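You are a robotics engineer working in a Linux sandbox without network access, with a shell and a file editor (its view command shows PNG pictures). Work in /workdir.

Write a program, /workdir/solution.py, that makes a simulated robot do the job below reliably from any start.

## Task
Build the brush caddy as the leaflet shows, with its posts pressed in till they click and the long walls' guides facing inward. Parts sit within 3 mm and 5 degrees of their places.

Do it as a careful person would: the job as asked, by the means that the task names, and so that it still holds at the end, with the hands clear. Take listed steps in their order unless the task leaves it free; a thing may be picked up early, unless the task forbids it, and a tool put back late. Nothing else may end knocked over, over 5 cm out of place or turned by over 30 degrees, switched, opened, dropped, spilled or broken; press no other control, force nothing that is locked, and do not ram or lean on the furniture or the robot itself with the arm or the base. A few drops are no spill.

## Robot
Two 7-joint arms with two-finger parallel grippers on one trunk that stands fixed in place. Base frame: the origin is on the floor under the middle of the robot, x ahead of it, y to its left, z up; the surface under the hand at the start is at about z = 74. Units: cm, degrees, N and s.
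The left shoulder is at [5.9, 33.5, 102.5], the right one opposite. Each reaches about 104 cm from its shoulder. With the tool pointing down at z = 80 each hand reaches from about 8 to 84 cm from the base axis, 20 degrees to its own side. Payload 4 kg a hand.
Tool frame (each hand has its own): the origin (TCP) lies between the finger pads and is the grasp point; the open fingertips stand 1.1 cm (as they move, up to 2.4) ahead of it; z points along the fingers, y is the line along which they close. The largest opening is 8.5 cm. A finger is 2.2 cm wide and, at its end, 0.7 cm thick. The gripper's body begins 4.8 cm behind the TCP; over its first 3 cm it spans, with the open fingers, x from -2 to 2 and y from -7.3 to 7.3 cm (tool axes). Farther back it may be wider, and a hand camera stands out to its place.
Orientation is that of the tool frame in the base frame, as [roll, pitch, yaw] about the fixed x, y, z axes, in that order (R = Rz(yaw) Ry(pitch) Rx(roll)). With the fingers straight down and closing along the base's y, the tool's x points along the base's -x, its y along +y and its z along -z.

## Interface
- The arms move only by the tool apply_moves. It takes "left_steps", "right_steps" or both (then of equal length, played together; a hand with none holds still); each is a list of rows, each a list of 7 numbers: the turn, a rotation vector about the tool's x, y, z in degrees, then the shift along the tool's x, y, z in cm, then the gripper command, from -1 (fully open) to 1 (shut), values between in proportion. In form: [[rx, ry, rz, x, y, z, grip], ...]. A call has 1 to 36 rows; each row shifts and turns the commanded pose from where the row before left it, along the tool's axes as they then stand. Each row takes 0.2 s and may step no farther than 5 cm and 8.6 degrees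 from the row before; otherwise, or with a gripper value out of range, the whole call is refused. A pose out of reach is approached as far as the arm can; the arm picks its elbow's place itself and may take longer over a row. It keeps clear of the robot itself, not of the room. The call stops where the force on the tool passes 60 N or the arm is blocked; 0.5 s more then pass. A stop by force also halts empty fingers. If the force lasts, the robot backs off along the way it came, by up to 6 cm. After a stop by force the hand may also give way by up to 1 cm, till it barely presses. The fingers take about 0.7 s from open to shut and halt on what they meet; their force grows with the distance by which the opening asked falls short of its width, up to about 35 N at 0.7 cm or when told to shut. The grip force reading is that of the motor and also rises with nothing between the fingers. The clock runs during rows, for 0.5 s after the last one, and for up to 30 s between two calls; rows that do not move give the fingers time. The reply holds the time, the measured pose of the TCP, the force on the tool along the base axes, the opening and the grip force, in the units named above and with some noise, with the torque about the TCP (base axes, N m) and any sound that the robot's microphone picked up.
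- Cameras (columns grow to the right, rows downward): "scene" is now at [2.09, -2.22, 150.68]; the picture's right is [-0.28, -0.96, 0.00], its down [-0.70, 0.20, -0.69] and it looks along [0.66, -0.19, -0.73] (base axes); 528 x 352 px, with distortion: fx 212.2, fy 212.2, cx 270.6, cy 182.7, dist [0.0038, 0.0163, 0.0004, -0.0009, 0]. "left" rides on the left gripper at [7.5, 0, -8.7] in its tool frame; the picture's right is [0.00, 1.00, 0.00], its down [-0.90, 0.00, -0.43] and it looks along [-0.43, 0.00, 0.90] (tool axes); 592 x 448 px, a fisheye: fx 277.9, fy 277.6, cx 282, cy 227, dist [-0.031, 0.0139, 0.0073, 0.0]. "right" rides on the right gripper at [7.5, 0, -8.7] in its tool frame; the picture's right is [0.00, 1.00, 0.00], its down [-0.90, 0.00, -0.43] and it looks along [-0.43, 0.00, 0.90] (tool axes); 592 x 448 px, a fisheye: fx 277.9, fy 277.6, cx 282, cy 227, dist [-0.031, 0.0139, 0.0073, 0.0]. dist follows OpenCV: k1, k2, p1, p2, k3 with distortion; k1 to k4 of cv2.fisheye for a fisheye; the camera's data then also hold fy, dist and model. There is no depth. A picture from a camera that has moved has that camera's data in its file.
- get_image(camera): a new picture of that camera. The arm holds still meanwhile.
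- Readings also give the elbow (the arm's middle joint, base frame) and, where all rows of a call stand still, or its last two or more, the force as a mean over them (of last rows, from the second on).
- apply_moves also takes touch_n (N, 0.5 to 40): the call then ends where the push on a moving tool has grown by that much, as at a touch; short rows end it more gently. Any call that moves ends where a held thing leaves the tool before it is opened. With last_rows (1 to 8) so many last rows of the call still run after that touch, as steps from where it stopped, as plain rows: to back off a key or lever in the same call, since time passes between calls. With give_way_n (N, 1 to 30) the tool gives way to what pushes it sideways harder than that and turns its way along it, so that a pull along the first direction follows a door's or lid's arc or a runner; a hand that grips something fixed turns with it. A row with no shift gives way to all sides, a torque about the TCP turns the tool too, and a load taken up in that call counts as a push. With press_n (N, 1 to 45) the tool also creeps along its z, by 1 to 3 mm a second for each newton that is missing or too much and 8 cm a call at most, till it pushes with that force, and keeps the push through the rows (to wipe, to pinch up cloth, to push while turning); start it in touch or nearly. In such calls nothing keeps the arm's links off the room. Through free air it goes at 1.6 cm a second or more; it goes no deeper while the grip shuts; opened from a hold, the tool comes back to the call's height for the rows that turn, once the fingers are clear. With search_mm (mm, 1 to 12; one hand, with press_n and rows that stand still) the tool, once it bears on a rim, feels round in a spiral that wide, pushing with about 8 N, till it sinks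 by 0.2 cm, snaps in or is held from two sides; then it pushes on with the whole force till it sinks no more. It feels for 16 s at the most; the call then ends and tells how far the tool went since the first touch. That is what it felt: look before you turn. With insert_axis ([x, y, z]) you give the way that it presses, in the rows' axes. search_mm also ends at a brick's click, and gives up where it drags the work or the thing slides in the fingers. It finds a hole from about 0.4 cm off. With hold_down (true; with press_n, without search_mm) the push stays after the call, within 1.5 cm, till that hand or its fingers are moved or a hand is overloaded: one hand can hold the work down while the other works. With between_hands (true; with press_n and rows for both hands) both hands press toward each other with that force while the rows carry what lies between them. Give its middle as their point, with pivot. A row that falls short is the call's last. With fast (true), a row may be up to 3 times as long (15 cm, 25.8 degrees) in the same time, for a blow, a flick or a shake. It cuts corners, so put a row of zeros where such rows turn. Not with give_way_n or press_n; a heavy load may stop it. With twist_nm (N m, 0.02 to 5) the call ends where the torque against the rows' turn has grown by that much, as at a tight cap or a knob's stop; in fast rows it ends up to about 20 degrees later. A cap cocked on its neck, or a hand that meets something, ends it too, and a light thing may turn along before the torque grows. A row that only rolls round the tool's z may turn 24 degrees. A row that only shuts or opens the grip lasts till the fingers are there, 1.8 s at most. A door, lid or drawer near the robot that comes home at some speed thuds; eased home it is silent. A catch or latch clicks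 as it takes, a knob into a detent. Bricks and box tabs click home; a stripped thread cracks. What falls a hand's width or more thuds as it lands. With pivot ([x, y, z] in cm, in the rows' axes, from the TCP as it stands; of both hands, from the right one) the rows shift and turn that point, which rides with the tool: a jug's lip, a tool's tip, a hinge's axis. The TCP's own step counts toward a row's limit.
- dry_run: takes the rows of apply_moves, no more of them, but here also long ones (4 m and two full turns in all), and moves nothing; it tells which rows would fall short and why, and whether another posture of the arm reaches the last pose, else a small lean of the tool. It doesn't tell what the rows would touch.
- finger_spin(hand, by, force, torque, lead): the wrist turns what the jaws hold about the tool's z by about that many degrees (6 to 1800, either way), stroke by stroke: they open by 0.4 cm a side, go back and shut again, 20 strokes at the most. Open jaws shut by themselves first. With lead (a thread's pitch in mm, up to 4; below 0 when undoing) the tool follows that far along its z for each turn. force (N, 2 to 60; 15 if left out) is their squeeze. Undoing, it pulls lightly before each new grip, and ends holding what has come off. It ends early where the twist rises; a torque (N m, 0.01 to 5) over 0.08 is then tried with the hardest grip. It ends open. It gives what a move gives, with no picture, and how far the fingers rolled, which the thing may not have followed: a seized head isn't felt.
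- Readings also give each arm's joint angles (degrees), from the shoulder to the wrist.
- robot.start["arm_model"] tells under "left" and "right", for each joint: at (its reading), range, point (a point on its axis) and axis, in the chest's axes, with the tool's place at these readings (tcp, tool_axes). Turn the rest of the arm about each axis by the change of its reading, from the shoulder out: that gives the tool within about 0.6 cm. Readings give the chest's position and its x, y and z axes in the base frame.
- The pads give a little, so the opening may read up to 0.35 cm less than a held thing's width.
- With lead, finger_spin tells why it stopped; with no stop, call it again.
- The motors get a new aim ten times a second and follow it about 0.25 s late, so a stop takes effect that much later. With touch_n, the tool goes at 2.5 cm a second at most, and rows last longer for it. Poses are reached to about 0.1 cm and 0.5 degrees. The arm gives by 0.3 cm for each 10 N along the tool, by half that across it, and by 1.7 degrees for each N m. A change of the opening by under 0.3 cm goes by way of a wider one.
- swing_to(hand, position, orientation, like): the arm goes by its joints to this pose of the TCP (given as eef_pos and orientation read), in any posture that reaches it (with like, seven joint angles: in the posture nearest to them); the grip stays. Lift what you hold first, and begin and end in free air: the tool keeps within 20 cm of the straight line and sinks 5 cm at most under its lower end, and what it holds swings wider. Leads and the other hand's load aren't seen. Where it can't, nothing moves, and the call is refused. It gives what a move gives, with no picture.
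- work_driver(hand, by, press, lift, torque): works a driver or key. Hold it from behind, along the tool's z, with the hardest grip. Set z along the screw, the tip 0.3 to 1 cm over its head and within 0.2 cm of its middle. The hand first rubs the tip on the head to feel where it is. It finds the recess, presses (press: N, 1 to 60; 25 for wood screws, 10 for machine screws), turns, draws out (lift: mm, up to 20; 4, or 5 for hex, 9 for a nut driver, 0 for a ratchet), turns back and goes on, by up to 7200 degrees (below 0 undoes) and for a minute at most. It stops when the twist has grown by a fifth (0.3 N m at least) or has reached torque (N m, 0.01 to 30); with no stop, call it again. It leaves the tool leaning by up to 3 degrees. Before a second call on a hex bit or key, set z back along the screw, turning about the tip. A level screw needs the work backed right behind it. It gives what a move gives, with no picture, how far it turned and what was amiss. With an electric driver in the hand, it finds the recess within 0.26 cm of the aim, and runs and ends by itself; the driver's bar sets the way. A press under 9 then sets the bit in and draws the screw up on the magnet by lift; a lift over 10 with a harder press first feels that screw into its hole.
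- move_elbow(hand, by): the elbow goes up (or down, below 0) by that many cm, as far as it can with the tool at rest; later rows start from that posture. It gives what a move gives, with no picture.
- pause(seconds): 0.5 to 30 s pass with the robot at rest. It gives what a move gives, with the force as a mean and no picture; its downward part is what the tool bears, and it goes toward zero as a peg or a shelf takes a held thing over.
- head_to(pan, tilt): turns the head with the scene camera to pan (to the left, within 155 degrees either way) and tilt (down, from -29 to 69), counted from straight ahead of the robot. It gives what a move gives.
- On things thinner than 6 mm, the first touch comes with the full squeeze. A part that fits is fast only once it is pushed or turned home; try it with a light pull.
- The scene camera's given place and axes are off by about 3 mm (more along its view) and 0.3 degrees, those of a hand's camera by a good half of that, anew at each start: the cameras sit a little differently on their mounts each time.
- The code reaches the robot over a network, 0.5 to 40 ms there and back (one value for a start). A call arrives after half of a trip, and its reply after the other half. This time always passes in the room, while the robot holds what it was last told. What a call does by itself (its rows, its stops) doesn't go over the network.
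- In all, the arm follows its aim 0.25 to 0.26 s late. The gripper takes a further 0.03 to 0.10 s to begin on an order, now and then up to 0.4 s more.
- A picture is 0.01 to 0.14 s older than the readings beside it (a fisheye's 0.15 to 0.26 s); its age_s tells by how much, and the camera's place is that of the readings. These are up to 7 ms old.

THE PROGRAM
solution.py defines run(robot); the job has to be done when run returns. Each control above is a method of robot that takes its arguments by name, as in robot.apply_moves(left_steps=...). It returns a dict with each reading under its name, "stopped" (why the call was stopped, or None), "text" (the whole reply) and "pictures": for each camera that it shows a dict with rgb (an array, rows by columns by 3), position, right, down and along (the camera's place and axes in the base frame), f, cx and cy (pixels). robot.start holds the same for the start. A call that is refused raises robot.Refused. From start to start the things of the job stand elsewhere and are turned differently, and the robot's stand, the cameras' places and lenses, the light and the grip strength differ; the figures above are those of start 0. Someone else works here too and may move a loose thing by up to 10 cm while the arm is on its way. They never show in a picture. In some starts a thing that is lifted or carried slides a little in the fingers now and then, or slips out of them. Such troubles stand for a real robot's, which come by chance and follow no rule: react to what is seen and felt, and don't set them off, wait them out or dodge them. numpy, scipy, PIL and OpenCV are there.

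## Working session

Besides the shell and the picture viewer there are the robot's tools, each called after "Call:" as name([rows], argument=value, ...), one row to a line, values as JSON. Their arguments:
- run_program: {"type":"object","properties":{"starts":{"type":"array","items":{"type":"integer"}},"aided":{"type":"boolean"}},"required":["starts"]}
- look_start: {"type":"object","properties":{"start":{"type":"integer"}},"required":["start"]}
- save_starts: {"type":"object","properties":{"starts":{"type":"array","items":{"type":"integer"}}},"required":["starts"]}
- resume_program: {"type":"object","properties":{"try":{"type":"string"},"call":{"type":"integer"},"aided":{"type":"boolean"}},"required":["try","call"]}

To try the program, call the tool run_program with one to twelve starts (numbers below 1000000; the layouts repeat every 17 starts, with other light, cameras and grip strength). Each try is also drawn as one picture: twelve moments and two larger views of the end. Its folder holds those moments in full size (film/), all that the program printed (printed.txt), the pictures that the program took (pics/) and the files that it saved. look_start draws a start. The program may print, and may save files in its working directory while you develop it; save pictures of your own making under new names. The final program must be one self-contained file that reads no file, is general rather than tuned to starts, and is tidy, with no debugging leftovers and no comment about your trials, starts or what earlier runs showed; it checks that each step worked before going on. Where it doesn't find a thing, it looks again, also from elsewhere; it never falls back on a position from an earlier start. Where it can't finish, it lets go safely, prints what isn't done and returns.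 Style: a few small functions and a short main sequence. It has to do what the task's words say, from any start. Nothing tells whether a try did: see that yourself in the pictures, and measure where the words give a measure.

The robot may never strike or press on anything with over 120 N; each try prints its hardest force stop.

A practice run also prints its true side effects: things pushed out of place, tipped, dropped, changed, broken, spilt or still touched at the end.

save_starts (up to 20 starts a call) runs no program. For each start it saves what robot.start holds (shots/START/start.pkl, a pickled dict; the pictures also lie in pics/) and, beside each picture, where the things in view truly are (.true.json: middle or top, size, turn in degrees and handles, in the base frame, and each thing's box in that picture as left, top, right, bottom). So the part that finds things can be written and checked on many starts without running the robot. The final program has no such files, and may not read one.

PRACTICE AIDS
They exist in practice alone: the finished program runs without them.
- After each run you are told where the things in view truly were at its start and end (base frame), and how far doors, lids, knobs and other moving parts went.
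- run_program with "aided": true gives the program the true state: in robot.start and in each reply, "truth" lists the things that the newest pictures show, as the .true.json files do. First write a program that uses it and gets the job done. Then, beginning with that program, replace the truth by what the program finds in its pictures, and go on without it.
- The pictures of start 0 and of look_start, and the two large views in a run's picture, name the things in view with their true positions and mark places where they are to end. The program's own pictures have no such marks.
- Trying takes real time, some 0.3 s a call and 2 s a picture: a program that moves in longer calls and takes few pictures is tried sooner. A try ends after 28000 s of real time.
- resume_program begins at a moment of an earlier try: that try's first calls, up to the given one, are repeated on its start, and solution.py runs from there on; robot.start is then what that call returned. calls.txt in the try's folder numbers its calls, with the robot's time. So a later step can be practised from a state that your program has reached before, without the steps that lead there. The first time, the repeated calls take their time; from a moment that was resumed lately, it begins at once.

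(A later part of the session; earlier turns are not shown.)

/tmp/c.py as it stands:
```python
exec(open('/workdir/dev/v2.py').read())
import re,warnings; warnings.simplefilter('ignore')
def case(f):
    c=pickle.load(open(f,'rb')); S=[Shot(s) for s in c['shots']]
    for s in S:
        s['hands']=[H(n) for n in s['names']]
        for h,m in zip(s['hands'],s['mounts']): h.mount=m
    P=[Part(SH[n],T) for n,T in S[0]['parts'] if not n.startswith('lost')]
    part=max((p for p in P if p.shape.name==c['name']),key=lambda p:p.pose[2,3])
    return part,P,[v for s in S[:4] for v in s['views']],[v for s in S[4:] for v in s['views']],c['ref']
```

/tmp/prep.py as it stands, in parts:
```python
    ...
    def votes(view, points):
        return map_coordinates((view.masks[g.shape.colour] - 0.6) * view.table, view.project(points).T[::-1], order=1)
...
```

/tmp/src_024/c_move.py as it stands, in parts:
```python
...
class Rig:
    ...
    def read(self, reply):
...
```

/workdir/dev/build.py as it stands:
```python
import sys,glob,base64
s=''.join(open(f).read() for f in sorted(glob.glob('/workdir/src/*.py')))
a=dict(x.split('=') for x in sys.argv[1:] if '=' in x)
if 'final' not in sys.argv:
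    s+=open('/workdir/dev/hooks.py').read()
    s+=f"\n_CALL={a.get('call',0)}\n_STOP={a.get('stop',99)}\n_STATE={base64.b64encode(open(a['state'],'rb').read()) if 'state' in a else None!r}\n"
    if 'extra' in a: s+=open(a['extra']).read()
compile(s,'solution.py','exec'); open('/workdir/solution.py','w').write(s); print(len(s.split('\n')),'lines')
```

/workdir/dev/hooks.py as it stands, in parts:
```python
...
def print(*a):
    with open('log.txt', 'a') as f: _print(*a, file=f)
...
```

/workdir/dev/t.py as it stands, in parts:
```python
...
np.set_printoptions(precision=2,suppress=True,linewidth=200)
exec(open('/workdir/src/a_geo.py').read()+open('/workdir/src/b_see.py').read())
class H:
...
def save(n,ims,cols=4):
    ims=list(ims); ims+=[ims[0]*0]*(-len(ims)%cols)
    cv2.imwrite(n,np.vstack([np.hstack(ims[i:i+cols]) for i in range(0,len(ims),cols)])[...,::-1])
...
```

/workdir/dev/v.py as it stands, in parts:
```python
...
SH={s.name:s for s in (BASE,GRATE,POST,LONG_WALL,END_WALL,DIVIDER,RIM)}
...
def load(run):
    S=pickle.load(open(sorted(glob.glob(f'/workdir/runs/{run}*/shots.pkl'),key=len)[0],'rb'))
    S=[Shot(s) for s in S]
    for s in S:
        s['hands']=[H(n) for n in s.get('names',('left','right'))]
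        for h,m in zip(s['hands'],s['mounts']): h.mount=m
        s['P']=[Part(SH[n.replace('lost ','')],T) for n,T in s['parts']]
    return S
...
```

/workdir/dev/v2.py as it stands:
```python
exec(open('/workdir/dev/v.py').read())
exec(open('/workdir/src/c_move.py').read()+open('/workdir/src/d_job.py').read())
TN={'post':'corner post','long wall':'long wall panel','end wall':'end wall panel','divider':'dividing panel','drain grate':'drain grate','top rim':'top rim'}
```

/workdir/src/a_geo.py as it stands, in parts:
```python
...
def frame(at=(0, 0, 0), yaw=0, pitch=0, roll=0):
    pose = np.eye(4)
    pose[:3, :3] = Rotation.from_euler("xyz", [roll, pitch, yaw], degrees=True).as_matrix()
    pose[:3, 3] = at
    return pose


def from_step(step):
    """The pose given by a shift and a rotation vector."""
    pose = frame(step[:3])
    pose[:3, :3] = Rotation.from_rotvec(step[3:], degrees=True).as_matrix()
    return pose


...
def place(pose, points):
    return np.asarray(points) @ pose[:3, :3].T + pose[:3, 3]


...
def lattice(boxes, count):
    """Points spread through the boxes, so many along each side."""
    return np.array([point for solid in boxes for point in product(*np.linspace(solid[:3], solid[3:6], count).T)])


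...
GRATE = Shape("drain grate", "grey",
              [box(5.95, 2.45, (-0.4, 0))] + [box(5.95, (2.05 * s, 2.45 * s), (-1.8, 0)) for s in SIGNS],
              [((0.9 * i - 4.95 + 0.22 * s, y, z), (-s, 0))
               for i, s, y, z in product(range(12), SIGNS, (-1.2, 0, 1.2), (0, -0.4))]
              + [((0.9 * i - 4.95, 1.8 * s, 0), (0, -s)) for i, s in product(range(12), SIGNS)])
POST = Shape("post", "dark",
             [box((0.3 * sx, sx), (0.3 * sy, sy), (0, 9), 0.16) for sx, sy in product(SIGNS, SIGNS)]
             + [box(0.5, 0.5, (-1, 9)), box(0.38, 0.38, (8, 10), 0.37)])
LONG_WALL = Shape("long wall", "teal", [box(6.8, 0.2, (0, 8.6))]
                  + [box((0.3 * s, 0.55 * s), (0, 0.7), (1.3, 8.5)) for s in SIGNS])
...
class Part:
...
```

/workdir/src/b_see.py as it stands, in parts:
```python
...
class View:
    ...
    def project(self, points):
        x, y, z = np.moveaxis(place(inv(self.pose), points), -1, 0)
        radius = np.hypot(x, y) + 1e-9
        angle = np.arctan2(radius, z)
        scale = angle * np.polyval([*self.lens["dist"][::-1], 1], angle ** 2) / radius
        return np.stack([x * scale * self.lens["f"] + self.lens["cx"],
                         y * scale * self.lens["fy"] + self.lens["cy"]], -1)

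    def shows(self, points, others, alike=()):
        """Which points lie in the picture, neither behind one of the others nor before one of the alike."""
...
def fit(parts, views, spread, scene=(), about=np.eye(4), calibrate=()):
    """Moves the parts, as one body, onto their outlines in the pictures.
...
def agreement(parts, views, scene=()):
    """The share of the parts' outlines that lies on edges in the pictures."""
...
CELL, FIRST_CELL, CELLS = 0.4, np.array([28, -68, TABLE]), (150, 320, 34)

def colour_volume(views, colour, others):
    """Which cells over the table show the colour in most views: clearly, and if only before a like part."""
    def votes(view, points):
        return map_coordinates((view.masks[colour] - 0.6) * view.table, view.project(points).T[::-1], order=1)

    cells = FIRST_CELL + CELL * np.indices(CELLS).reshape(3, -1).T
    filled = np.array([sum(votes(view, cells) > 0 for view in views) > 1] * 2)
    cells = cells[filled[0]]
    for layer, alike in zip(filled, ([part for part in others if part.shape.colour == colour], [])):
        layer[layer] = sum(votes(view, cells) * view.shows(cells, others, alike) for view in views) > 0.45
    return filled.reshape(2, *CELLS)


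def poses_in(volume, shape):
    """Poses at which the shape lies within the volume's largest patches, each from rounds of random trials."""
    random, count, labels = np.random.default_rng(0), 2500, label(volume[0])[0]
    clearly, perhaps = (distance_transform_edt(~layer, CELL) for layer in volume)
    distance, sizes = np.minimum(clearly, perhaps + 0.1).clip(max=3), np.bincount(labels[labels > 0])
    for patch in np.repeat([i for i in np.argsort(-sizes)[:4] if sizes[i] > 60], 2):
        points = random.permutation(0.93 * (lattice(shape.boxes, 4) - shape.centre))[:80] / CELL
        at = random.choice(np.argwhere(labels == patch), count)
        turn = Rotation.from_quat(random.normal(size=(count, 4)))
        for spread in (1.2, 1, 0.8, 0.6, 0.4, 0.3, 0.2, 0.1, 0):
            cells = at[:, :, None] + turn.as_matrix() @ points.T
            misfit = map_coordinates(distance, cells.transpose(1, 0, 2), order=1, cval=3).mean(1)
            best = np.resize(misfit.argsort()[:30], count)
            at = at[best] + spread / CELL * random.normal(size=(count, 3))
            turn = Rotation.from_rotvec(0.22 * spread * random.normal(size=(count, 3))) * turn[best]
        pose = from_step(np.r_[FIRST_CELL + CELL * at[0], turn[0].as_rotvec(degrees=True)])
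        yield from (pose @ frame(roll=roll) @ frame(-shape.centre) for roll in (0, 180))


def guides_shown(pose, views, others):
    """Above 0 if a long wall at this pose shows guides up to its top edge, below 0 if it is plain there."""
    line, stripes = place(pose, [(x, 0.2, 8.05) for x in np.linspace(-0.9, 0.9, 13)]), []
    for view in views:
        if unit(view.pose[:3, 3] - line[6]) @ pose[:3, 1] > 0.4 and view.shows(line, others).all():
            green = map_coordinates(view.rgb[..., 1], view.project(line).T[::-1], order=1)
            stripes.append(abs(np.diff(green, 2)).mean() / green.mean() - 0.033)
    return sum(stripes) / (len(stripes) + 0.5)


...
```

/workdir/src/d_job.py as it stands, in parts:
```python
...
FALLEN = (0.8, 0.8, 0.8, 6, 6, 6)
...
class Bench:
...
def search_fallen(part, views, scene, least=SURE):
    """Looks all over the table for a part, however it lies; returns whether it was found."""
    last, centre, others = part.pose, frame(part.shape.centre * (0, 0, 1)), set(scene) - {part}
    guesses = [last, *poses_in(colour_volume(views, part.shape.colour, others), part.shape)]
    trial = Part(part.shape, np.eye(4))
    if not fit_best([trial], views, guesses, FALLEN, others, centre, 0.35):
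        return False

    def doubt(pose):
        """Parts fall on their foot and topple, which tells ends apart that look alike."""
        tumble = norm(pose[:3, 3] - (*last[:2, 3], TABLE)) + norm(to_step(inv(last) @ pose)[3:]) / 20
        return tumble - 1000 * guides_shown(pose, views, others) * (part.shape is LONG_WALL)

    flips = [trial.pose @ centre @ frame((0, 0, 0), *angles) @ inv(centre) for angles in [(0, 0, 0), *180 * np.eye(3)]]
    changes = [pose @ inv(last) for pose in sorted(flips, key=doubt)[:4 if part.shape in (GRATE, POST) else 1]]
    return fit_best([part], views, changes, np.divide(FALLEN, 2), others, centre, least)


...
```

```bash
cd /workdir; export OMP_NUM_THREADS=1 OPENBLAS_NUM_THREADS=1; (timeout 560 python3 /tmp/prep.py 0 > /tmp/o5 2>&1 & timeout 560 python3 /tmp/prep.py 1 > /tmp/o6 2>&1; wait); sort /tmp/o5 /tmp/o6; ls /tmp/vol | wc -l
cat > /tmp/ex.py <<'E'
exec(open('/workdir/dev/v.py').read())
def volumes(c):
    out=np.zeros((2,np.prod(CELLS)),np.float32); V=np.float32(c['votes'])
    for k in range(2): out[k,c['idx']]=(V*c['shows'][k]).sum(0)
    return out.reshape(2,*CELLS)
def err(shape,T,R):
    A,B=(place(X,lattice(shape.boxes[:1] if shape in (LONG_WALL,GRATE) else shape.boxes,2)) for X in (T,R))
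    if shape is POST: A,B=(place(X,[(0,0,-1),(0,0,10)]) for X in (T,R))
    return norm(A[:,None]-B,axis=2).min(1).max()
def test(fn,pat=''):
    E=[]
    for f in sorted(glob.glob(f'/tmp/vol/*{pat}*')):
        c=pickle.load(open(f,'rb'))
        if c['agree']<0.45: continue
        shape=SH[c['name']]; e=sorted(err(shape,T,c['ref']) for T in fn(volumes(c),shape)); E.append((os.path.basename(f)[4:-4],e[0] if e else 99))
    e=np.array([x[1] for x in E]); print(fn.__name__,'median',np.median(e).round(2),'>1:',(e>1).sum(),'>1.5:',(e>1.5).sum(),'>2.5:',(e>2.5).sum(),'of',len(e),[(n,round(float(x),1)) for n,x in E if x>1.5],flush=True)
E
```

```text
029_start1_045_post 0.78 [ 49.7 -19.4  75. ] [ 0.99 -0.16 -0.  ]
029_start8_008_post 0.94 [70.6 11.  75. ] [ 0.99  0.12 -0.  ]
029_start8_028_post 0.81 [68.9 -5.2 74.9] [-0.6   0.8   0.01]
029_start8_038_post 0.87 [ 49.9 -10.6  75.8] [-0.95 -0.24 -0.17]
029_start8_052_post 0.41 [ 70.1 -20.7  75.7] [-0.08 -0.99 -0.08]
029_start9_019_post 0.95 [70.4  3.2 76.6] [-0.01  1.   -0.  ]
029_start9_029_post 0.9 [49.8  5.6 75. ] [-1.   -0.07 -0.  ]
029_start9_043_post 0.95 [73.  16.7 74.9] [-0.17  0.99 -0.  ]
029_start9_054_post 0.93 [62.6 15.5 76.7] [ 0.09  1.   -0.02]
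56
```

```bash
cd /workdir; export OMP_NUM_THREADS=1 OPENBLAS_NUM_THREADS=1; cat >> /tmp/ex.py <<'E'
def make(grav=0,graded=0,cap=9,reps=2,count=2500,perh=0.1,name=''):
    def fn(votes,shape):
        volume=votes>0.45
        random, labels = np.random.default_rng(0), label(volume[0])[0]
        clearly, perhaps = (distance_transform_edt(~layer, CELL) for layer in volume)
        distance, sizes = np.minimum(clearly, perhaps + perh).clip(max=3), np.bincount(labels[labels > 0])
        distance=distance+grav*CELL*np.arange(CELLS[2])-graded*votes.max(0).clip(0,cap)
        for patch in np.repeat([i for i in np.argsort(-sizes)[:4] if sizes[i] > 60], reps):
            points = random.permutation(0.93 * (lattice(shape.boxes, 4) - shape.centre))[:80] / CELL
            at = random.choice(np.argwhere(labels == patch), count)
            turn = Rotation.from_quat(random.normal(size=(count, 4)))
            for spread in (1.2, 1, 0.8, 0.6, 0.4, 0.3, 0.2, 0.1, 0):
                cells = at[:, :, None] + turn.as_matrix() @ points.T
                misfit = map_coordinates(distance, cells.transpose(1, 0, 2), order=1, cval=3).mean(1)
                best = np.resize(misfit.argsort()[:30], count)
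                at = at[best] + spread / CELL * random.normal(size=(count, 3))
                turn = Rotation.from_rotvec(0.22 * spread * random.normal(size=(count, 3))) * turn[best]
            pose = from_step(np.r_[FIRST_CELL + CELL * at[0], turn[0].as_rotvec(degrees=True)])
            yield pose @ frame(-shape.centre)
    fn.__name__=f'grav {grav} graded {graded} cap {cap} {name}'
    return fn
if __name__=='__main__' and len(sys.argv)>1:
    for a in sys.argv[1:]: test(eval(f'make({a})'))
E
time (timeout 570 python3 /tmp/ex.py "" "grav=0.03" "graded=0.1" > /tmp/o1 2>&1 & timeout 570 python3 /tmp/ex.py "grav=0.03,graded=0.1" "graded=0.3" "grav=0.1,graded=0.3" > /tmp/o2 2>&1; wait); cat /tmp/o1 /tmp/o2
```

```text
grav 0 graded 0 cap 9  median 0.63 >1: 21 >1.5: 10 >2.5: 7 of 55 [('start16_067_post', 5.0), ('start16_105_post', 2.1), ('start16_118_post', 8.2), ('start5_066_longwall', 8.6), ('start7_133_endwall', 1.7), ('start11_008_post', 3.9), ('start1_020_post', 7.5), ('start1_045_post', 3.8), ('start9_043_post', 8.2), ('start9_054_post', 2.4)]
grav 0.03 graded 0 cap 9  median 0.48 >1: 18 >1.5: 13 >2.5: 4 of 55 [('start13_125_longwall', 1.7), ('start13_217_endwall', 1.5), ('start16_067_post', 1.9), ('start16_105_post', 2.7), ('start16_118_post', 9.5), ('start5_066_longwall', 2.5), ('start7_055_longwall', 2.1), ('start7_133_endwall', 1.7), ('start37_037_endwall', 1.8), ('start0_047_post', 1.8), ('start11_008_post', 2.2), ('start14_025_post', 3.3), ('start9_043_post', 7.2)]
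grav 0 graded 0.1 cap 9  median 0.5 >1: 12 >1.5: 7 >2.5: 5 of 55 [('start13_084_longwall', 2.4), ('start13_217_endwall', 1.6), ('start16_067_post', 4.7), ('start16_118_post', 10.7), ('start5_051_longwall', 7.5), ('start11_008_post', 3.1), ('start9_043_post', 8.3)]
grav 0.03 graded 0.1 cap 9  median 0.49 >1: 12 >1.5: 7 >2.5: 4 of 55 [('start13_217_endwall', 1.5), ('start16_067_post', 2.1), ('start16_118_post', 11.0), ('start5_066_longwall', 2.5), ('start7_133_endwall', 1.8), ('start11_008_post', 3.2), ('start9_043_post', 6.2)]
grav 0 graded 0.3 cap 9  median 0.52 >1: 13 >1.5: 9 >2.5: 8 of 55 [('start13_084_longwall', 5.0), ('start13_217_endwall', 2.7), ('start16_067_post', 4.9), ('start16_105_post', 11.4), ('start16_118_post', 11.0), ('start5_051_longwall', 7.5), ('start11_008_post', 3.0), ('start1_045_post', 2.2), ('start9_043_post', 5.9)]
grav 0.1 graded 0.3 cap 9  median 0.46 >1: 14 >1.5: 8 >2.5: 7 of 55 [('start16_067_post', 2.1), ('start16_105_post', 11.6), ('start16_118_post', 8.3), ('start16_189_longwall', 3.1), ('start5_066_longwall', 2.6), ('start7_055_longwall', 3.0), ('start0_034_post', 10.9), ('start11_008_post', 3.4)]
real	7m29.847s
user	14m23.112s
sys	0m23.394s
```

```bash
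cd /workdir && python3 - <<'E'
s=open('src/b_see.py').read()
a=s.index('def colour_volume'); b=s.index('def guides_shown')
s=s[:a]+'''def colour_volume(views, colour, others):
    """The views' votes for the colour in each cell over the table: without and with those before a like part."""
    def votes(view, points):
        return map_coordinates((view.masks[colour] - 0.6) * view.table, view.project(points).T[::-1], order=1)

    cells = FIRST_CELL + CELL * np.indices(CELLS).reshape(3, -1).T
    likely, volume = sum(votes(view, cells) > 0 for view in views) > 1, np.zeros((2, len(cells)))
    cells = cells[likely]
    for layer, alike in zip(volume, ([part for part in others if part.shape.colour == colour], [])):
        layer[likely] = sum(votes(view, cells) * view.shows(cells, others, alike) for view in views)
    return volume.reshape(2, *CELLS)


def poses_in(volume, shape):
    """Poses at which the shape lies within the volume's largest patches, each from rounds of random trials."""
    random, count, labels = np.random.default_rng(0), 2500, label(volume[0] > 0.45)[0]
    clearly, perhaps = (distance_transform_edt(layer < 0.45, CELL) for layer in volume)
    distance, sizes = np.minimum(clearly, perhaps + 0.1).clip(max=3), np.bincount(labels[labels > 0])
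    slope = CELL * np.arange(CELLS[2]) - 3 * volume.max(0).clip(0)  # falls toward the table and toward many votes
    for patch, pull in product([i for i in np.argsort(-sizes)[:4] if sizes[i] > 60], (0, 0.03, 0.1)):
        points = random.permutation(0.93 * (lattice(shape.boxes, 4) - shape.centre))[:80] / CELL
        at, cost = random.choice(np.argwhere(labels == patch), count), distance + pull * slope
        turn = Rotation.from_quat(random.normal(size=(count, 4)))
        for spread in (1.2, 1, 0.8, 0.6, 0.4, 0.3, 0.2, 0.1, 0):
            cells = at[:, :, None] + turn.as_matrix() @ points.T
            misfit = map_coordinates(cost, cells.transpose(1, 0, 2), order=1, cval=3).mean(1)
            best = np.resize(misfit.argsort()[:30], count)
            at = at[best] + spread / CELL * random.normal(size=(count, 3))
            turn = Rotation.from_rotvec(0.22 * spread * random.normal(size=(count, 3))) * turn[best]
        pose = from_step(np.r_[FIRST_CELL + CELL * at[0], turn[0].as_rotvec(degrees=True)])
        yield from (pose @ frame(roll=roll) @ frame(-shape.centre) for roll in (0, 180))


'''+s[b:]
open('src/b_see.py','w').write(s)
s=open('src/d_job.py').read()
old=s[s.index("    guesses = [last, *poses_in"):s.index("    def doubt(pose)")]
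s=s.replace(old,'''    guesses = poses_in(colour_volume(views, part.shape.colour, others), part.shape)
    trials = [Part(part.shape, pose) for pose in (last, *guesses)]
    for keep in (6, 1):
        for trial in trials:
            fit([trial], views, FALLEN, others, centre)
        trials = sorted(trials, key=lambda trial: -agreement([trial], views, others))[:keep]

''')
s=s.replace("flips = [trial.pose @ centre @ frame((0, 0, 0), *angles) @ inv(centre) for angles in [(0, 0, 0), *180 * np.eye(3)]]","flips = [trials[0].pose @ centre @ frame((0, 0, 0), *turn) @ inv(centre) for turn in [(0, 0, 0), *180 * np.eye(3)]]")
open('src/d_job.py','w').write(s)
E
cat > /tmp/k.py <<'E'
exec(open('/tmp/c.py').read())
names=sys.argv[2:] or ['']
for f in [f for n in names for f in sorted(glob.glob(f'/tmp/cases/*{n}*'))][int(sys.argv[1])::2]:
    g,P,V,W,ref=case(f); t=time.time(); n=os.path.basename(f)[:-4]
    a=search_fallen(g,V+W,P); c=pickle.load(open(f'/tmp/vol/{n}.pkl','rb')) if os.path.exists(f'/tmp/vol/{n}.pkl') else dict(ref=np.eye(4),agree=0)
    R=c['ref']; print(n,len(W),a,round(agreement([g],V+W,P),2),'ref',round(c['agree'],2),'centre err',norm(place(g.pose,g.shape.centre)-place(R,g.shape.centre)).round(1),'axes',np.round((g.pose[:3,:3]*R[:3,:3]).sum(0),2),round(time.time()-t),flush=True)
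E
export OMP_NUM_THREADS=1 OPENBLAS_NUM_THREADS=1
L="023_start16_105 023_start16_118 023_start5_066 029_start14_025 029_start1_020 029_start1_045 029_start9_043 029_start1_059 023_start16_067 023_start13_028"
(timeout 575 python3 /tmp/k.py 0 $L > /tmp/o1 2>&1 & timeout 575 python3 /tmp/k.py 1 $L > /tmp/o2 2>&1; wait); cat /tmp/o1 /tmp/o2
```

```text
023_start16_105_post 6 True 0.79 ref 0.79 centre err 0.0 axes [0. 0. 1.] 83
023_start5_066_longwall 6 True 0.95 ref 0.94 centre err 0.5 axes [ 1. -1. -1.] 41
029_start1_020_post 6 True 0.87 ref 0.87 centre err 0.0 axes [0. 0. 1.] 85
029_start9_043_post 3 True 0.95 ref 0.95 centre err 0.0 axes [1. 1. 1.] 67
023_start16_067_post 2 True 0.71 ref 0.72 centre err 0.2 axes [-1. -1.  1.] 46
023_start16_118_post 6 True 0.66 ref 0.78 centre err 18.2 axes [-0.    0.19 -0.03] 88
029_start14_025_post 3 True 0.92 ref 0.92 centre err 0.0 axes [1. 1. 1.] 64
029_start1_045_post 6 True 0.78 ref 0.78 centre err 0.0 axes [1. 1. 1.] 79
029_start1_059_post 6 True 0.67 ref 0.48 centre err 0.3 axes [ 0.32 -0.32 -1.  ] 72
023_start13_028_post 8 True 0.65 ref 0.65 centre err 0.0 axes [1. 1. 1.] 134
```

```bash
cd /workdir; cat > /tmp/x.py <<'E'
exec(open('/tmp/c.py').read())
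g,P,V,W,ref=case('/tmp/cases/023_start5_066_longwall.pkl')
save('/tmp/x.png',[raw(v,np.array([58.9,27.8,76.8]),10,400) for v in W],3)
E
timeout 100 python3 /tmp/x.py; export OMP_NUM_THREADS=1 OPENBLAS_NUM_THREADS=1; (nohup python3 /tmp/k.py 0 > /tmp/k0b.txt 2>&1 &) ; (nohup python3 /tmp/k.py 1 > /tmp/k1b.txt 2>&1 &)
```

```text
(no output)
```

View /tmp/x.png

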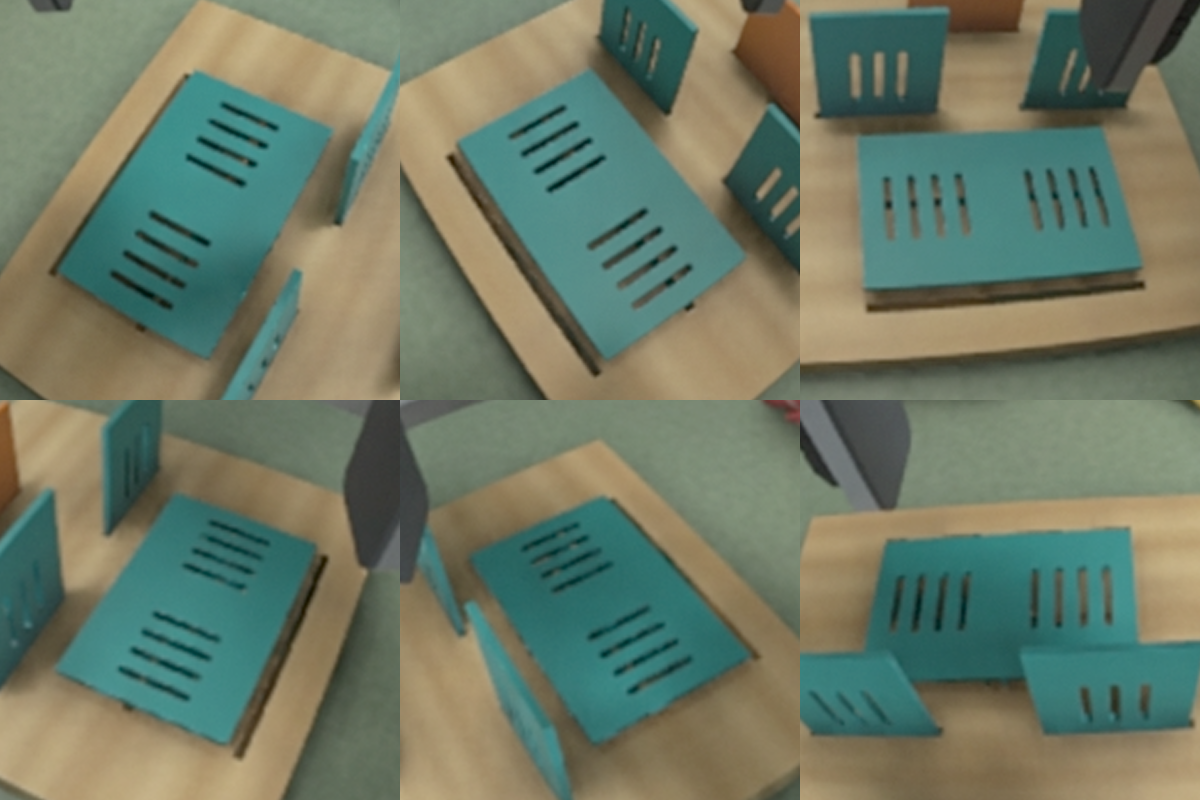

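```bash
cd /workdir; cat > /tmp/x.py <<'E'
exec(open('/tmp/c.py').read())
ims=[]
for n in ('023_start5_066_longwall','023_start7_133_endwall','024_start37_037_endwall'):
    g,P,V,W,ref=case(f'/tmp/cases/{n}.pkl'); T=pickle.load(open(f'/tmp/vol/{n}.pkl','rb'))['ref']
    s=np.sign(T[2,1])
    X,Z=np.meshgrid(np.linspace(-7.5,7.5,450),np.linspace(9.3,-0.7,300))
    pts=place(T,np.stack([X,0*X+0.2*s,Z],-1).reshape(-1,3))
    for v in W[:3]:
        px=v.project(pts).reshape(300,450,2).astype(np.float32)
        im=cv2.remap((255*(v.lens['rgb']/255.)**.7).astype(np.uint8),px,None,cv2.INTER_CUBIC)
        cv2.line(im,(0,150),(450,150),(255,0,0),1); ims.append(im)
save('/tmp/x.png',ims,3)
E
timeout 200 python3 /tmp/x.py
```

```text
(no output)
```

View /tmp/x.png

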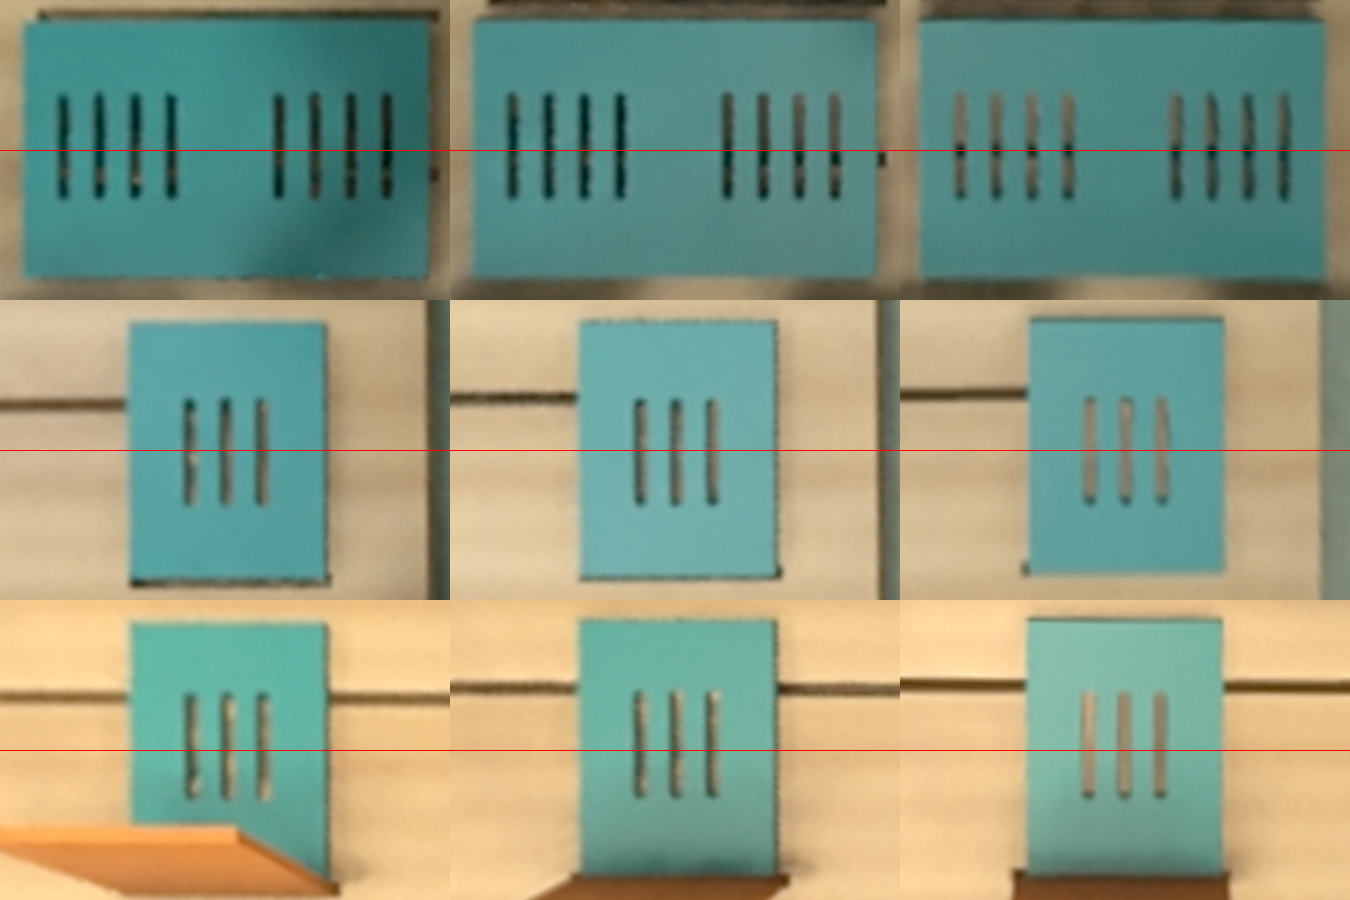

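```bash
cd /workdir; cat > /tmp/extra.py <<'E'
_DROPS={1:'e',2:'e',3:'e',4:'e'}
E
python3 dev/build.py stop=5 extra=/tmp/extra.py
```

```text
1241 lines
```

Call:
run_program(starts=[1,9,14,16,3])

```text
start 1: the program ran to its end; ended at 891 s after 374 calls; force stops 0; side effects: none; picture: runs/030_start1/film.png
truly, at the start (base frame, cm): caddy base middle [48.4, -11.8, 74.8], turned -6.0 degrees; drain grate middle [48.6, -51.3, 75.7], turned 14.0 degrees; long wall panel middle [59.2, 22.0, 78.9], turned -90.0 degrees; end wall panel middle [48.0, 27.8, 78.9], turned -90.0 degrees; long wall panel middle [53.7, 22.0, 78.9], turned -90.0 degrees; end wall panel middle [48.0, 16.2, 78.9], turned -90.0 degrees; dividing panel middle [41.5, 22.0, 78.4], turned -90.0 degrees; top rim middle [48.8, -34.7, 77.0], turned -95.0 degrees; corner post middle [57.8, -26.5, 80.2], turned -95.0 degrees; corner post middle [57.2, -32.5, 80.2], turned -95.0 degrees; corner post middle [56.7, -38.5, 80.2], turned -95.0 degrees; corner post middle [56.1, -44.5, 80.2], turned -95.0 degrees; post block middle [47.0, -34.6, 75.3], turned -95.0 degrees; panel rack middle [49.0, 22.0, 74.9], turned -90.0 degrees; caddy leaflet middle [79.3, -27.8, 87.3], turned -95.0 degrees
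truly, at the end (base frame, cm): caddy base middle [48.4, -11.8, 74.8], turned -6.0 degrees; drain grate middle [48.4, -11.8, 75.5], turned -7.0 degrees; long wall panel middle [59.2, 22.0, 78.9], turned -90.0 degrees; end wall panel middle [48.0, 27.8, 78.9], turned -90.0 degrees; long wall panel middle [53.7, 22.0, 78.9], turned -90.0 degrees; end wall panel middle [48.0, 16.2, 78.9], turned -90.0 degrees; dividing panel middle [41.5, 22.0, 78.4], turned -90.0 degrees; top rim middle [48.8, -34.7, 77.0], turned -95.0 degrees; corner post middle [56.2, -8.8, 80.2], turned -7.0 degrees; corner post middle [59.6, -16.1, 76.0], turned -94.0 degrees; corner post middle [56.7, -38.5, 80.2], turned -95.0 degrees; corner post middle [56.1, -44.5, 80.2], turned -95.0 degrees; post block middle [47.0, -34.6, 75.3], turned -95.0 degrees; panel rack middle [49.0, 22.0, 74.9], turned -90.0 degrees; caddy leaflet middle [79.3, -27.8, 87.3], turned -95.0 degrees

start 9: the program ran to its end; ended at 898 s after 299 calls; force stops 0; side effects: pc post1 on the floor; picture: runs/030_start9/film.png
truly, at the start (base frame, cm): caddy base middle [66.0, 8.0, 74.8], turned -90.0 degrees; drain grate middle [53.7, 8.3, 74.9], turned 179.0 degrees; long wall panel middle [73.5, 38.4, 78.9], turned -88.0 degrees; end wall panel middle [62.1, 43.7, 78.9], turned -88.0 degrees; long wall panel middle [68.0, 38.1, 78.9], turned -88.0 degrees; end wall panel middle [62.5, 32.1, 78.9], turned -88.0 degrees; dividing panel middle [55.8, 37.6, 78.4], turned -88.0 degrees; top rim middle [66.9, -18.1, 77.0], turned -96.0 degrees; corner post middle [76.1, -10.1, 80.2], turned -96.0 degrees; corner post middle [75.4, -16.0, 80.2], turned -96.0 degrees; corner post middle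 [74.7, -22.0, 80.2], turned -96.0 degrees; corner post middle [74.1, -28.0, 80.2], turned -96.0 degrees; panel rack middle [63.3, 37.9, 74.9], turned -88.0 degrees
truly, at the end (base frame, cm): caddy base middle [66.0, 7.9, 74.8], turned -90.0 degrees; drain grate middle [65.9, 7.9, 75.5], turned 90.0 degrees; long wall panel middle [73.5, 38.4, 78.9], turned -88.0 degrees; end wall panel middle [62.1, 43.7, 78.9], turned -88.0 degrees; long wall panel middle [68.0, 38.1, 78.9], turned -88.0 degrees; end wall panel middle [62.5, 32.1, 78.9], turned -88.0 degrees; dividing panel middle [55.8, 37.6, 78.4], turned -88.0 degrees; top rim middle [66.9, -18.1, 77.0], turned -96.0 degrees; corner post middle [69.9, 0.5, 80.2], turned 0.0 degrees; corner post middle [29.0, -16.2, 1.0], turned 26.0 degrees; corner post middle [74.7, -22.0, 80.2], turned -96.0 degrees; corner post middle [74.1, -28.0, 80.2], turned -96.0 degrees; panel rack middle [63.3, 37.9, 74.9], turned -88.0 degrees; post block middle [65.1, -17.9, 75.3], turned -96.0 degrees

start 14: the program ran to its end; ended at 1107 s after 389 calls; force stops 0; side effects: none; picture: runs/030_start14/film.png
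truly, at the start (base frame, cm): caddy base middle [60.4, -3.9, 74.8], turned 178.0 degrees; drain grate middle [42.5, 4.2, 74.9], turned 167.0 degrees; long wall panel middle [64.2, 32.0, 78.9], turned -90.0 degrees; end wall panel middle [53.0, 37.8, 78.9], turned -90.0 degrees; long wall panel middle [58.7, 32.0, 78.9], turned -90.0 degrees; end wall panel middle [53.0, 26.2, 78.9], turned -90.0 degrees; dividing panel middle [46.5, 32.0, 78.4], turned -90.0 degrees; top rim middle [52.6, -26.2, 77.0], turned -87.0 degrees; corner post middle [60.2, -16.8, 80.2], turned -87.0 degrees; corner post middle [60.6, -22.7, 80.2], turned -87.0 degrees; corner post middle [60.9, -28.7, 80.2], turned -87.0 degrees; corner post middle [61.2, -34.7, 80.2], turned -87.0 degrees; panel rack middle [54.0, 32.0, 74.9], turned -90.0 degrees; post block middle [50.8, -26.3, 75.3], turned -87.0 degrees; caddy leaflet middle [83.1, -12.8, 87.3], turned -87.0 degrees
truly, at the end (base frame, cm): caddy base middle [61.8, -0.2, 74.8], turned 179.0 degrees; drain grate middle [61.7, -0.1, 75.5], turned -1.0 degrees; long wall panel middle [64.2, 32.0, 78.9], turned -90.0 degrees; end wall panel middle [53.0, 37.8, 78.9], turned -90.0 degrees; long wall panel middle [58.7, 32.0, 78.9], turned -90.0 degrees; end wall panel middle [53.0, 26.2, 78.9], turned -90.0 degrees; dividing panel middle [46.5, 32.0, 78.4], turned -90.0 degrees; top rim middle [52.5, -26.2, 77.0], turned -87.0 degrees; corner post middle [69.3, 3.6, 80.2], turned 179.0 degrees; corner post middle [66.2, -0.5, 77.4], turned 47.0 degrees; corner post middle [60.9, -28.7, 80.2], turned -87.0 degrees; corner post middle [61.2, -34.7, 80.2], turned -87.0 degrees; panel rack middle [54.0, 32.0, 74.9], turned -90.0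 degrees; post block middle [50.8, -26.3, 75.3], turned -87.0 degrees

start 16: the program ran to its end; ended at 1428 s after 593 calls; force stops 0; side effects: none; picture: runs/030_start16/film.png
truly, at the start (base frame, cm): caddy base middle [55.0, 4.4, 74.8], turned -83.0 degrees; drain grate middle [55.2, -7.3, 75.7], turned -152.0 degrees; long wall panel middle [64.2, 32.0, 78.9], turned -90.0 degrees; end wall panel middle [53.0, 37.8, 78.9], turned -90.0 degrees; long wall panel middle [58.7, 32.0, 78.9], turned -90.0 degrees; end wall panel middle [53.0, 26.2, 78.9], turned -90.0 degrees; dividing panel middle [46.5, 32.0, 78.4], turned -90.0 degrees; top rim middle [55.8, -26.0, 77.0], turned -90.0 degrees; corner post middle [64.0, -17.0, 80.2], turned -90.0 degrees; corner post middle [64.0, -23.0, 80.2], turned -90.0 degrees; corner post middle [64.0, -29.0, 80.2], turned -90.0 degrees; corner post middle [64.0, -35.0, 80.2], turned -90.0 degrees; panel rack middle [54.0, 32.0, 74.9], turned -90.0 degrees; yellow dishcloth middle [81.1, 16.4, 76.5]; post block middle [54.0, -26.0, 75.3], turned -90.0 degrees; red napkin middle [86.5, 38.9, 75.8]
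truly, at the end (base frame, cm): caddy base middle [54.7, 5.3, 74.8], turned -82.0 degrees; drain grate middle [54.6, 5.4, 75.5], turned 98.0 degrees; long wall panel middle [64.2, 32.0, 78.9], turned -90.0 degrees; end wall panel middle [53.0, 37.8, 78.9], turned -90.0 degrees; long wall panel middle [58.7, 32.0, 78.9], turned -90.0 degrees; end wall panel middle [53.0, 26.2, 78.9], turned -90.0 degrees; dividing panel middle [46.5, 32.0, 78.4], turned -90.0 degrees; top rim middle [55.7, -26.2, 77.0], turned -90.0 degrees; corner post middle [59.6, -1.4, 80.2], turned 98.0 degrees; corner post middle [51.9, -2.6, 80.2], turned -82.0 degrees; corner post middle [57.5, 13.2, 80.2], turned 99.0 degrees; corner post middle [49.7, 12.1, 80.2], turned 9.0 degrees; panel rack middle [54.0, 32.0, 74.9], turned -90.0 degrees; post block middle [54.0, -26.0, 75.3], turned -90.0 degrees; yellow dishcloth middle [81.1, 16.4, 76.5]; caddy leaflet middle [84.2, -15.8, 87.3], turned -87.0 degrees

start 3: the program ran to its end; ended at 1007 s after 300 calls; force stops 0; side effects: pc post1 on the floor; picture: runs/030_start3/film.png
truly, at the start (base frame, cm): caddy base middle [58.6, -9.5, 74.8], turned 108.0 degrees; drain grate middle [74.0, -54.6, 75.7], turned 77.0 degrees; long wall panel middle [74.2, 22.0, 78.9], turned -90.0 degrees; end wall panel middle [63.0, 27.8, 78.9], turned -90.0 degrees; long wall panel middle [68.7, 22.0, 78.9], turned -90.0 degrees; end wall panel middle [63.0, 16.2, 78.9], turned -90.0 degrees; dividing panel middle [56.5, 22.0, 78.4], turned -90.0 degrees; top rim middle [65.8, -36.0, 77.0], turned -90.0 degrees; corner post middle [74.0, -27.0, 80.2], turned -90.0 degrees; corner post middle [74.0, -33.0, 80.2], turned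 -90.0 degrees; corner post middle [74.0, -39.0, 80.2], turned -90.0 degrees; corner post middle [74.0, -45.0, 80.2], turned -90.0 degrees; panel rack middle [64.0, 22.0, 74.9], turned -90.0 degrees
truly, at the end (base frame, cm): caddy base middle [58.6, -9.5, 74.8], turned 108.0 degrees; drain grate middle [58.6, -9.6, 75.5], turned 108.0 degrees; long wall panel middle [74.2, 22.0, 78.9], turned -90.0 degrees; end wall panel middle [63.0, 27.8, 78.9], turned -90.0 degrees; long wall panel middle [68.7, 22.0, 78.9], turned -90.0 degrees; end wall panel middle [63.0, 16.2, 78.9], turned -90.0 degrees; dividing panel middle [56.5, 22.0, 78.4], turned -90.0 degrees; top rim middle [65.8, -36.0, 77.0], turned -90.0 degrees; corner post middle [64.6, -15.4, 80.2], turned 107.0 degrees; corner post middle [29.6, 1.7, 1.0], turned 7.0 degrees; corner post middle [74.0, -39.0, 80.2], turned -90.0 degrees; corner post middle [74.0, -45.0, 80.2], turned -90.0 degrees; post block middle [64.0, -36.0, 75.3], turned -90.0 degrees; panel rack middle [64.0, 22.0, 74.9], turned -90.0 degrees
```

```bash
cd /workdir; cat dev/sum.sh; cat dev/seg.sh; sort /tmp/k0b.txt /tmp/k1b.txt | cut -c1-120
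```

```text
#!/bin/bash
for r in /workdir/runs/$1*; do echo "== $(basename $r)"; grep -E "STEP|placed|down|Looking|pop|thud|built|Stopped|Error|DROP|SHIFT|FAILED" $r/log.txt | sed -E "s/ *#[0-9]+ .*heard: (\w+).*/[\1]/" | cut -c1-120 | sed -E 's/STEP ([0-9]+).*/|\1/; s/down \[ *([^ ]+) +([^ ]+) +([^ ]+).*/d\3/; s/placed (.).*/\1/' | tr '\n' ' ' | sed 's/  */ /g'; echo; done
#!/bin/bash
awk "/^STEP $(($2+1)) /{exit} /^STEP $2 /{f=1} f" /workdir/runs/$1/log.txt | sed -E "s/stopped in row ([0-9]+) \((left|right) hand\): the force on the tool changed by as ?m?u?c?h?/TOUCH \1/; s/\['heard[^]]*\]//; s/ +/ /g; s/\{'touch_n': 6\}//" | grep -vE '^ best (top rim|long wall|divider|base) 1 True|t[0-9.]+ apply \[[0-9]+, [0-9]+\][^{]*w[0-9.]+ *$' | awk '/^ look/{if(!p)print; p=1; next}{p=0; print}' | cut -c1-${3:-150}
023_start13_005_draingrate 5 True 0.93 ref 0.93 centre err 0.0 axes [1. 1. 1.] 52
023_start13_028_post 8 True 0.65 ref 0.65 centre err 0.0 axes [1. 1. 1.] 149
023_start13_084_longwall 4 True 0.88 ref 0.89 centre err 0.0 axes [1. 1. 1.] 30
023_start13_125_longwall 4 True 0.91 ref 0.91 centre err 0.0 axes [1. 1. 1.] 46
023_start13_217_endwall 6 True 0.94 ref 0.94 centre err 0.0 axes [1. 1. 1.] 44
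023_start13_290_toprim 6 True 0.76 ref 0.76 centre err 0.0 axes [1. 1. 1.] 60
023_start16_005_draingrate 6 True 0.66 ref 0.48 centre err 0.5 axes [1.   0.89 0.89] 53
023_start16_067_post 2 True 0.71 ref 0.72 centre err 0.2 axes [-1. -1.  1.] 55
023_start16_105_post 6 True 0.79 ref 0.79 centre err 0.0 axes [0. 0. 1.] 118
023_start16_118_post 6 True 0.66 ref 0.78 centre err 18.2 axes [-0.    0.19 -0.03] 217
023_start16_133_longwall 6 True 0.86 ref 0.86 centre err 0.0 axes [1. 1. 1.] 45
023_start16_189_longwall 4 True 0.87 ref 0.87 centre err 0.0 axes [1. 1. 1.] 90
023_start16_309_endwall 4 True 0.97 ref 0.97 centre err 0.0 axes [1. 1. 1.] 65
023_start16_376_toprim 6 True 0.89 ref 0.89 centre err 0.0 axes [1. 1. 1.] 34
023_start5_005_draingrate 6 True 0.94 ref 0.94 centre err 0.0 axes [1. 1. 1.] 190
023_start5_028_post 6 True 0.92 ref 0.92 centre err 0.0 axes [-1. -1.  1.] 105
023_start5_051_longwall 6 True 0.96 ref 0.96 centre err 0.0 axes [1. 1. 1.] 48
023_start5_066_longwall 6 True 0.95 ref 0.94 centre err 0.5 axes [ 1. -1. -1.] 96
023_start5_136_endwall 6 True 0.95 ref 0.95 centre err 0.0 axes [1. 1. 1.] 63
023_start5_185_toprim 6 True 0.8 ref 0.8 centre err 0.0 axes [1. 1. 1.] 115
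023_start7_005_draingrate 6 True 0.82 ref 0.82 centre err 0.0 axes [1. 1. 1.] 62
023_start7_032_post 6 True 0.93 ref 0.93 centre err 0.0 axes [1. 1. 1.] 264
023_start7_055_longwall 6 True 0.9 ref 0.9 centre err 0.0 axes [1. 1. 1.] 86
023_start7_103_longwall 4 True 0.92 ref 0.92 centre err 0.0 axes [1. 1. 1.] 117
023_start7_133_endwall 6 True 0.96 ref 0.96 centre err 0.0 axes [1. 1. 1.] 151
023_start7_170_toprim 5 True 0.74 ref 0.74 centre err 0.0 axes [1. 1. 1.] 97
024_start37_037_endwall 6 True 0.95 ref 0.95 centre err 0.0 axes [1. 1. 1.] 139
024_start38_005_draingrate 6 True 0.87 ref 0.87 centre err 0.0 axes [1. 1. 1.] 121
024_start38_054_toprim 6 True 0.71 ref 0.71 centre err 0.0 axes [1. 1. 1.] 88
024_start40_026_endwall 6 True 0.88 ref 0.88 centre err 0.0 axes [1. 1. 1.] 101
024_start41_005_draingrate 6 True 0.95 ref 0.95 centre err 0.0 axes [1. 1. 1.] 180
024_start46_010_post 4 True 0.95 ref 0.95 centre err 0.0 axes [1. 1. 1.] 261
029_start0_008_post 6 True 0.95 ref 0.95 centre err 0.0 axes [1. 1. 1.] 217
029_start0_022_post 4 True 0.93 ref 0.93 centre err 0.0 axes [0.01 0.01 1.  ] 344
029_start0_034_post 6 True 0.78 ref 0.78 centre err 0.0 axes [-0. -0.  1.] 311
029_start0_047_post 2 True 0.78 ref 0.9 centre err 0.3 axes [0.91 0.91 1.  ] 205
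029_start11_008_post 4 True 0.9 ref 0.9 centre err 0.0 axes [0.01 0.01 1.  ] 419
029_start11_020_post 5 True 0.89 ref 0.89 centre err 0.0 axes [0. 0. 1.] 204
029_start11_033_post 4 True 0.94 ref 0.94 centre err 0.0 axes [1. 1. 1.] 287
029_start11_045_post 6 True 0.86 ref 0.86 centre err 0.0 axes [-0. -0.  1.] 438
029_start14_008_post 2 True 0.87 ref 0.87 centre err 0.0 axes [0. 0. 1.] 191
029_start14_015_post 2 True 0.87 ref 0.87 centre err 0.0 axes [0. 0. 1.] 147
029_start14_025_post 3 True 0.92 ref 0.92 centre err 0.0 axes [1. 1. 1.] 266
029_start1_008_post 4 True 0.91 ref 0.91 centre err 0.0 axes [0. 0. 1.] 128
029_start1_020_post 6 True 0.87 ref 0.87 centre err 0.0 axes [0. 0. 1.] 219
029_start1_045_post 6 True 0.78 ref 0.78 centre err 0.0 axes [1. 1. 1.] 157
029_start1_059_post 6 True 0.67 ref 0.48 centre err 0.3 axes [ 0.32 -0.32 -1.  ] 154
029_start8_008_post 4 True 0.95 ref 0.94 centre err 0.0 axes [0.02 0.02 1.  ] 160
029_start8_020_post 3 True 0.79 ref 0.79 centre err 0.0 axes [-0. -0.  1.] 81
029_start8_028_post 2 True 0.81 ref 0.81 centre err 0.0 axes [-0. -0.  1.] 131
029_start8_038_post 6 True 0.87 ref 0.87 centre err 0.0 axes [1. 1. 1.] 240
029_start8_052_post 6 False 0.07 ref 0.41 centre err 32.0 axes [-0.68  0.25 -0.09] 92
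029_start9_019_post 2 True 0.95 ref 0.95 centre err 0.0 axes [1. 1. 1.] 81
029_start9_029_post 6 True 0.9 ref 0.9 centre err 0.0 axes [0. 0. 1.] 92
029_start9_043_post 3 True 0.95 ref 0.95 centre err 0.0 axes [1. 1. 1.] 68
029_start9_054_post 6 True 0.92 ref 0.93 centre err 0.0 axes [-0. -0.  1.] 103
```

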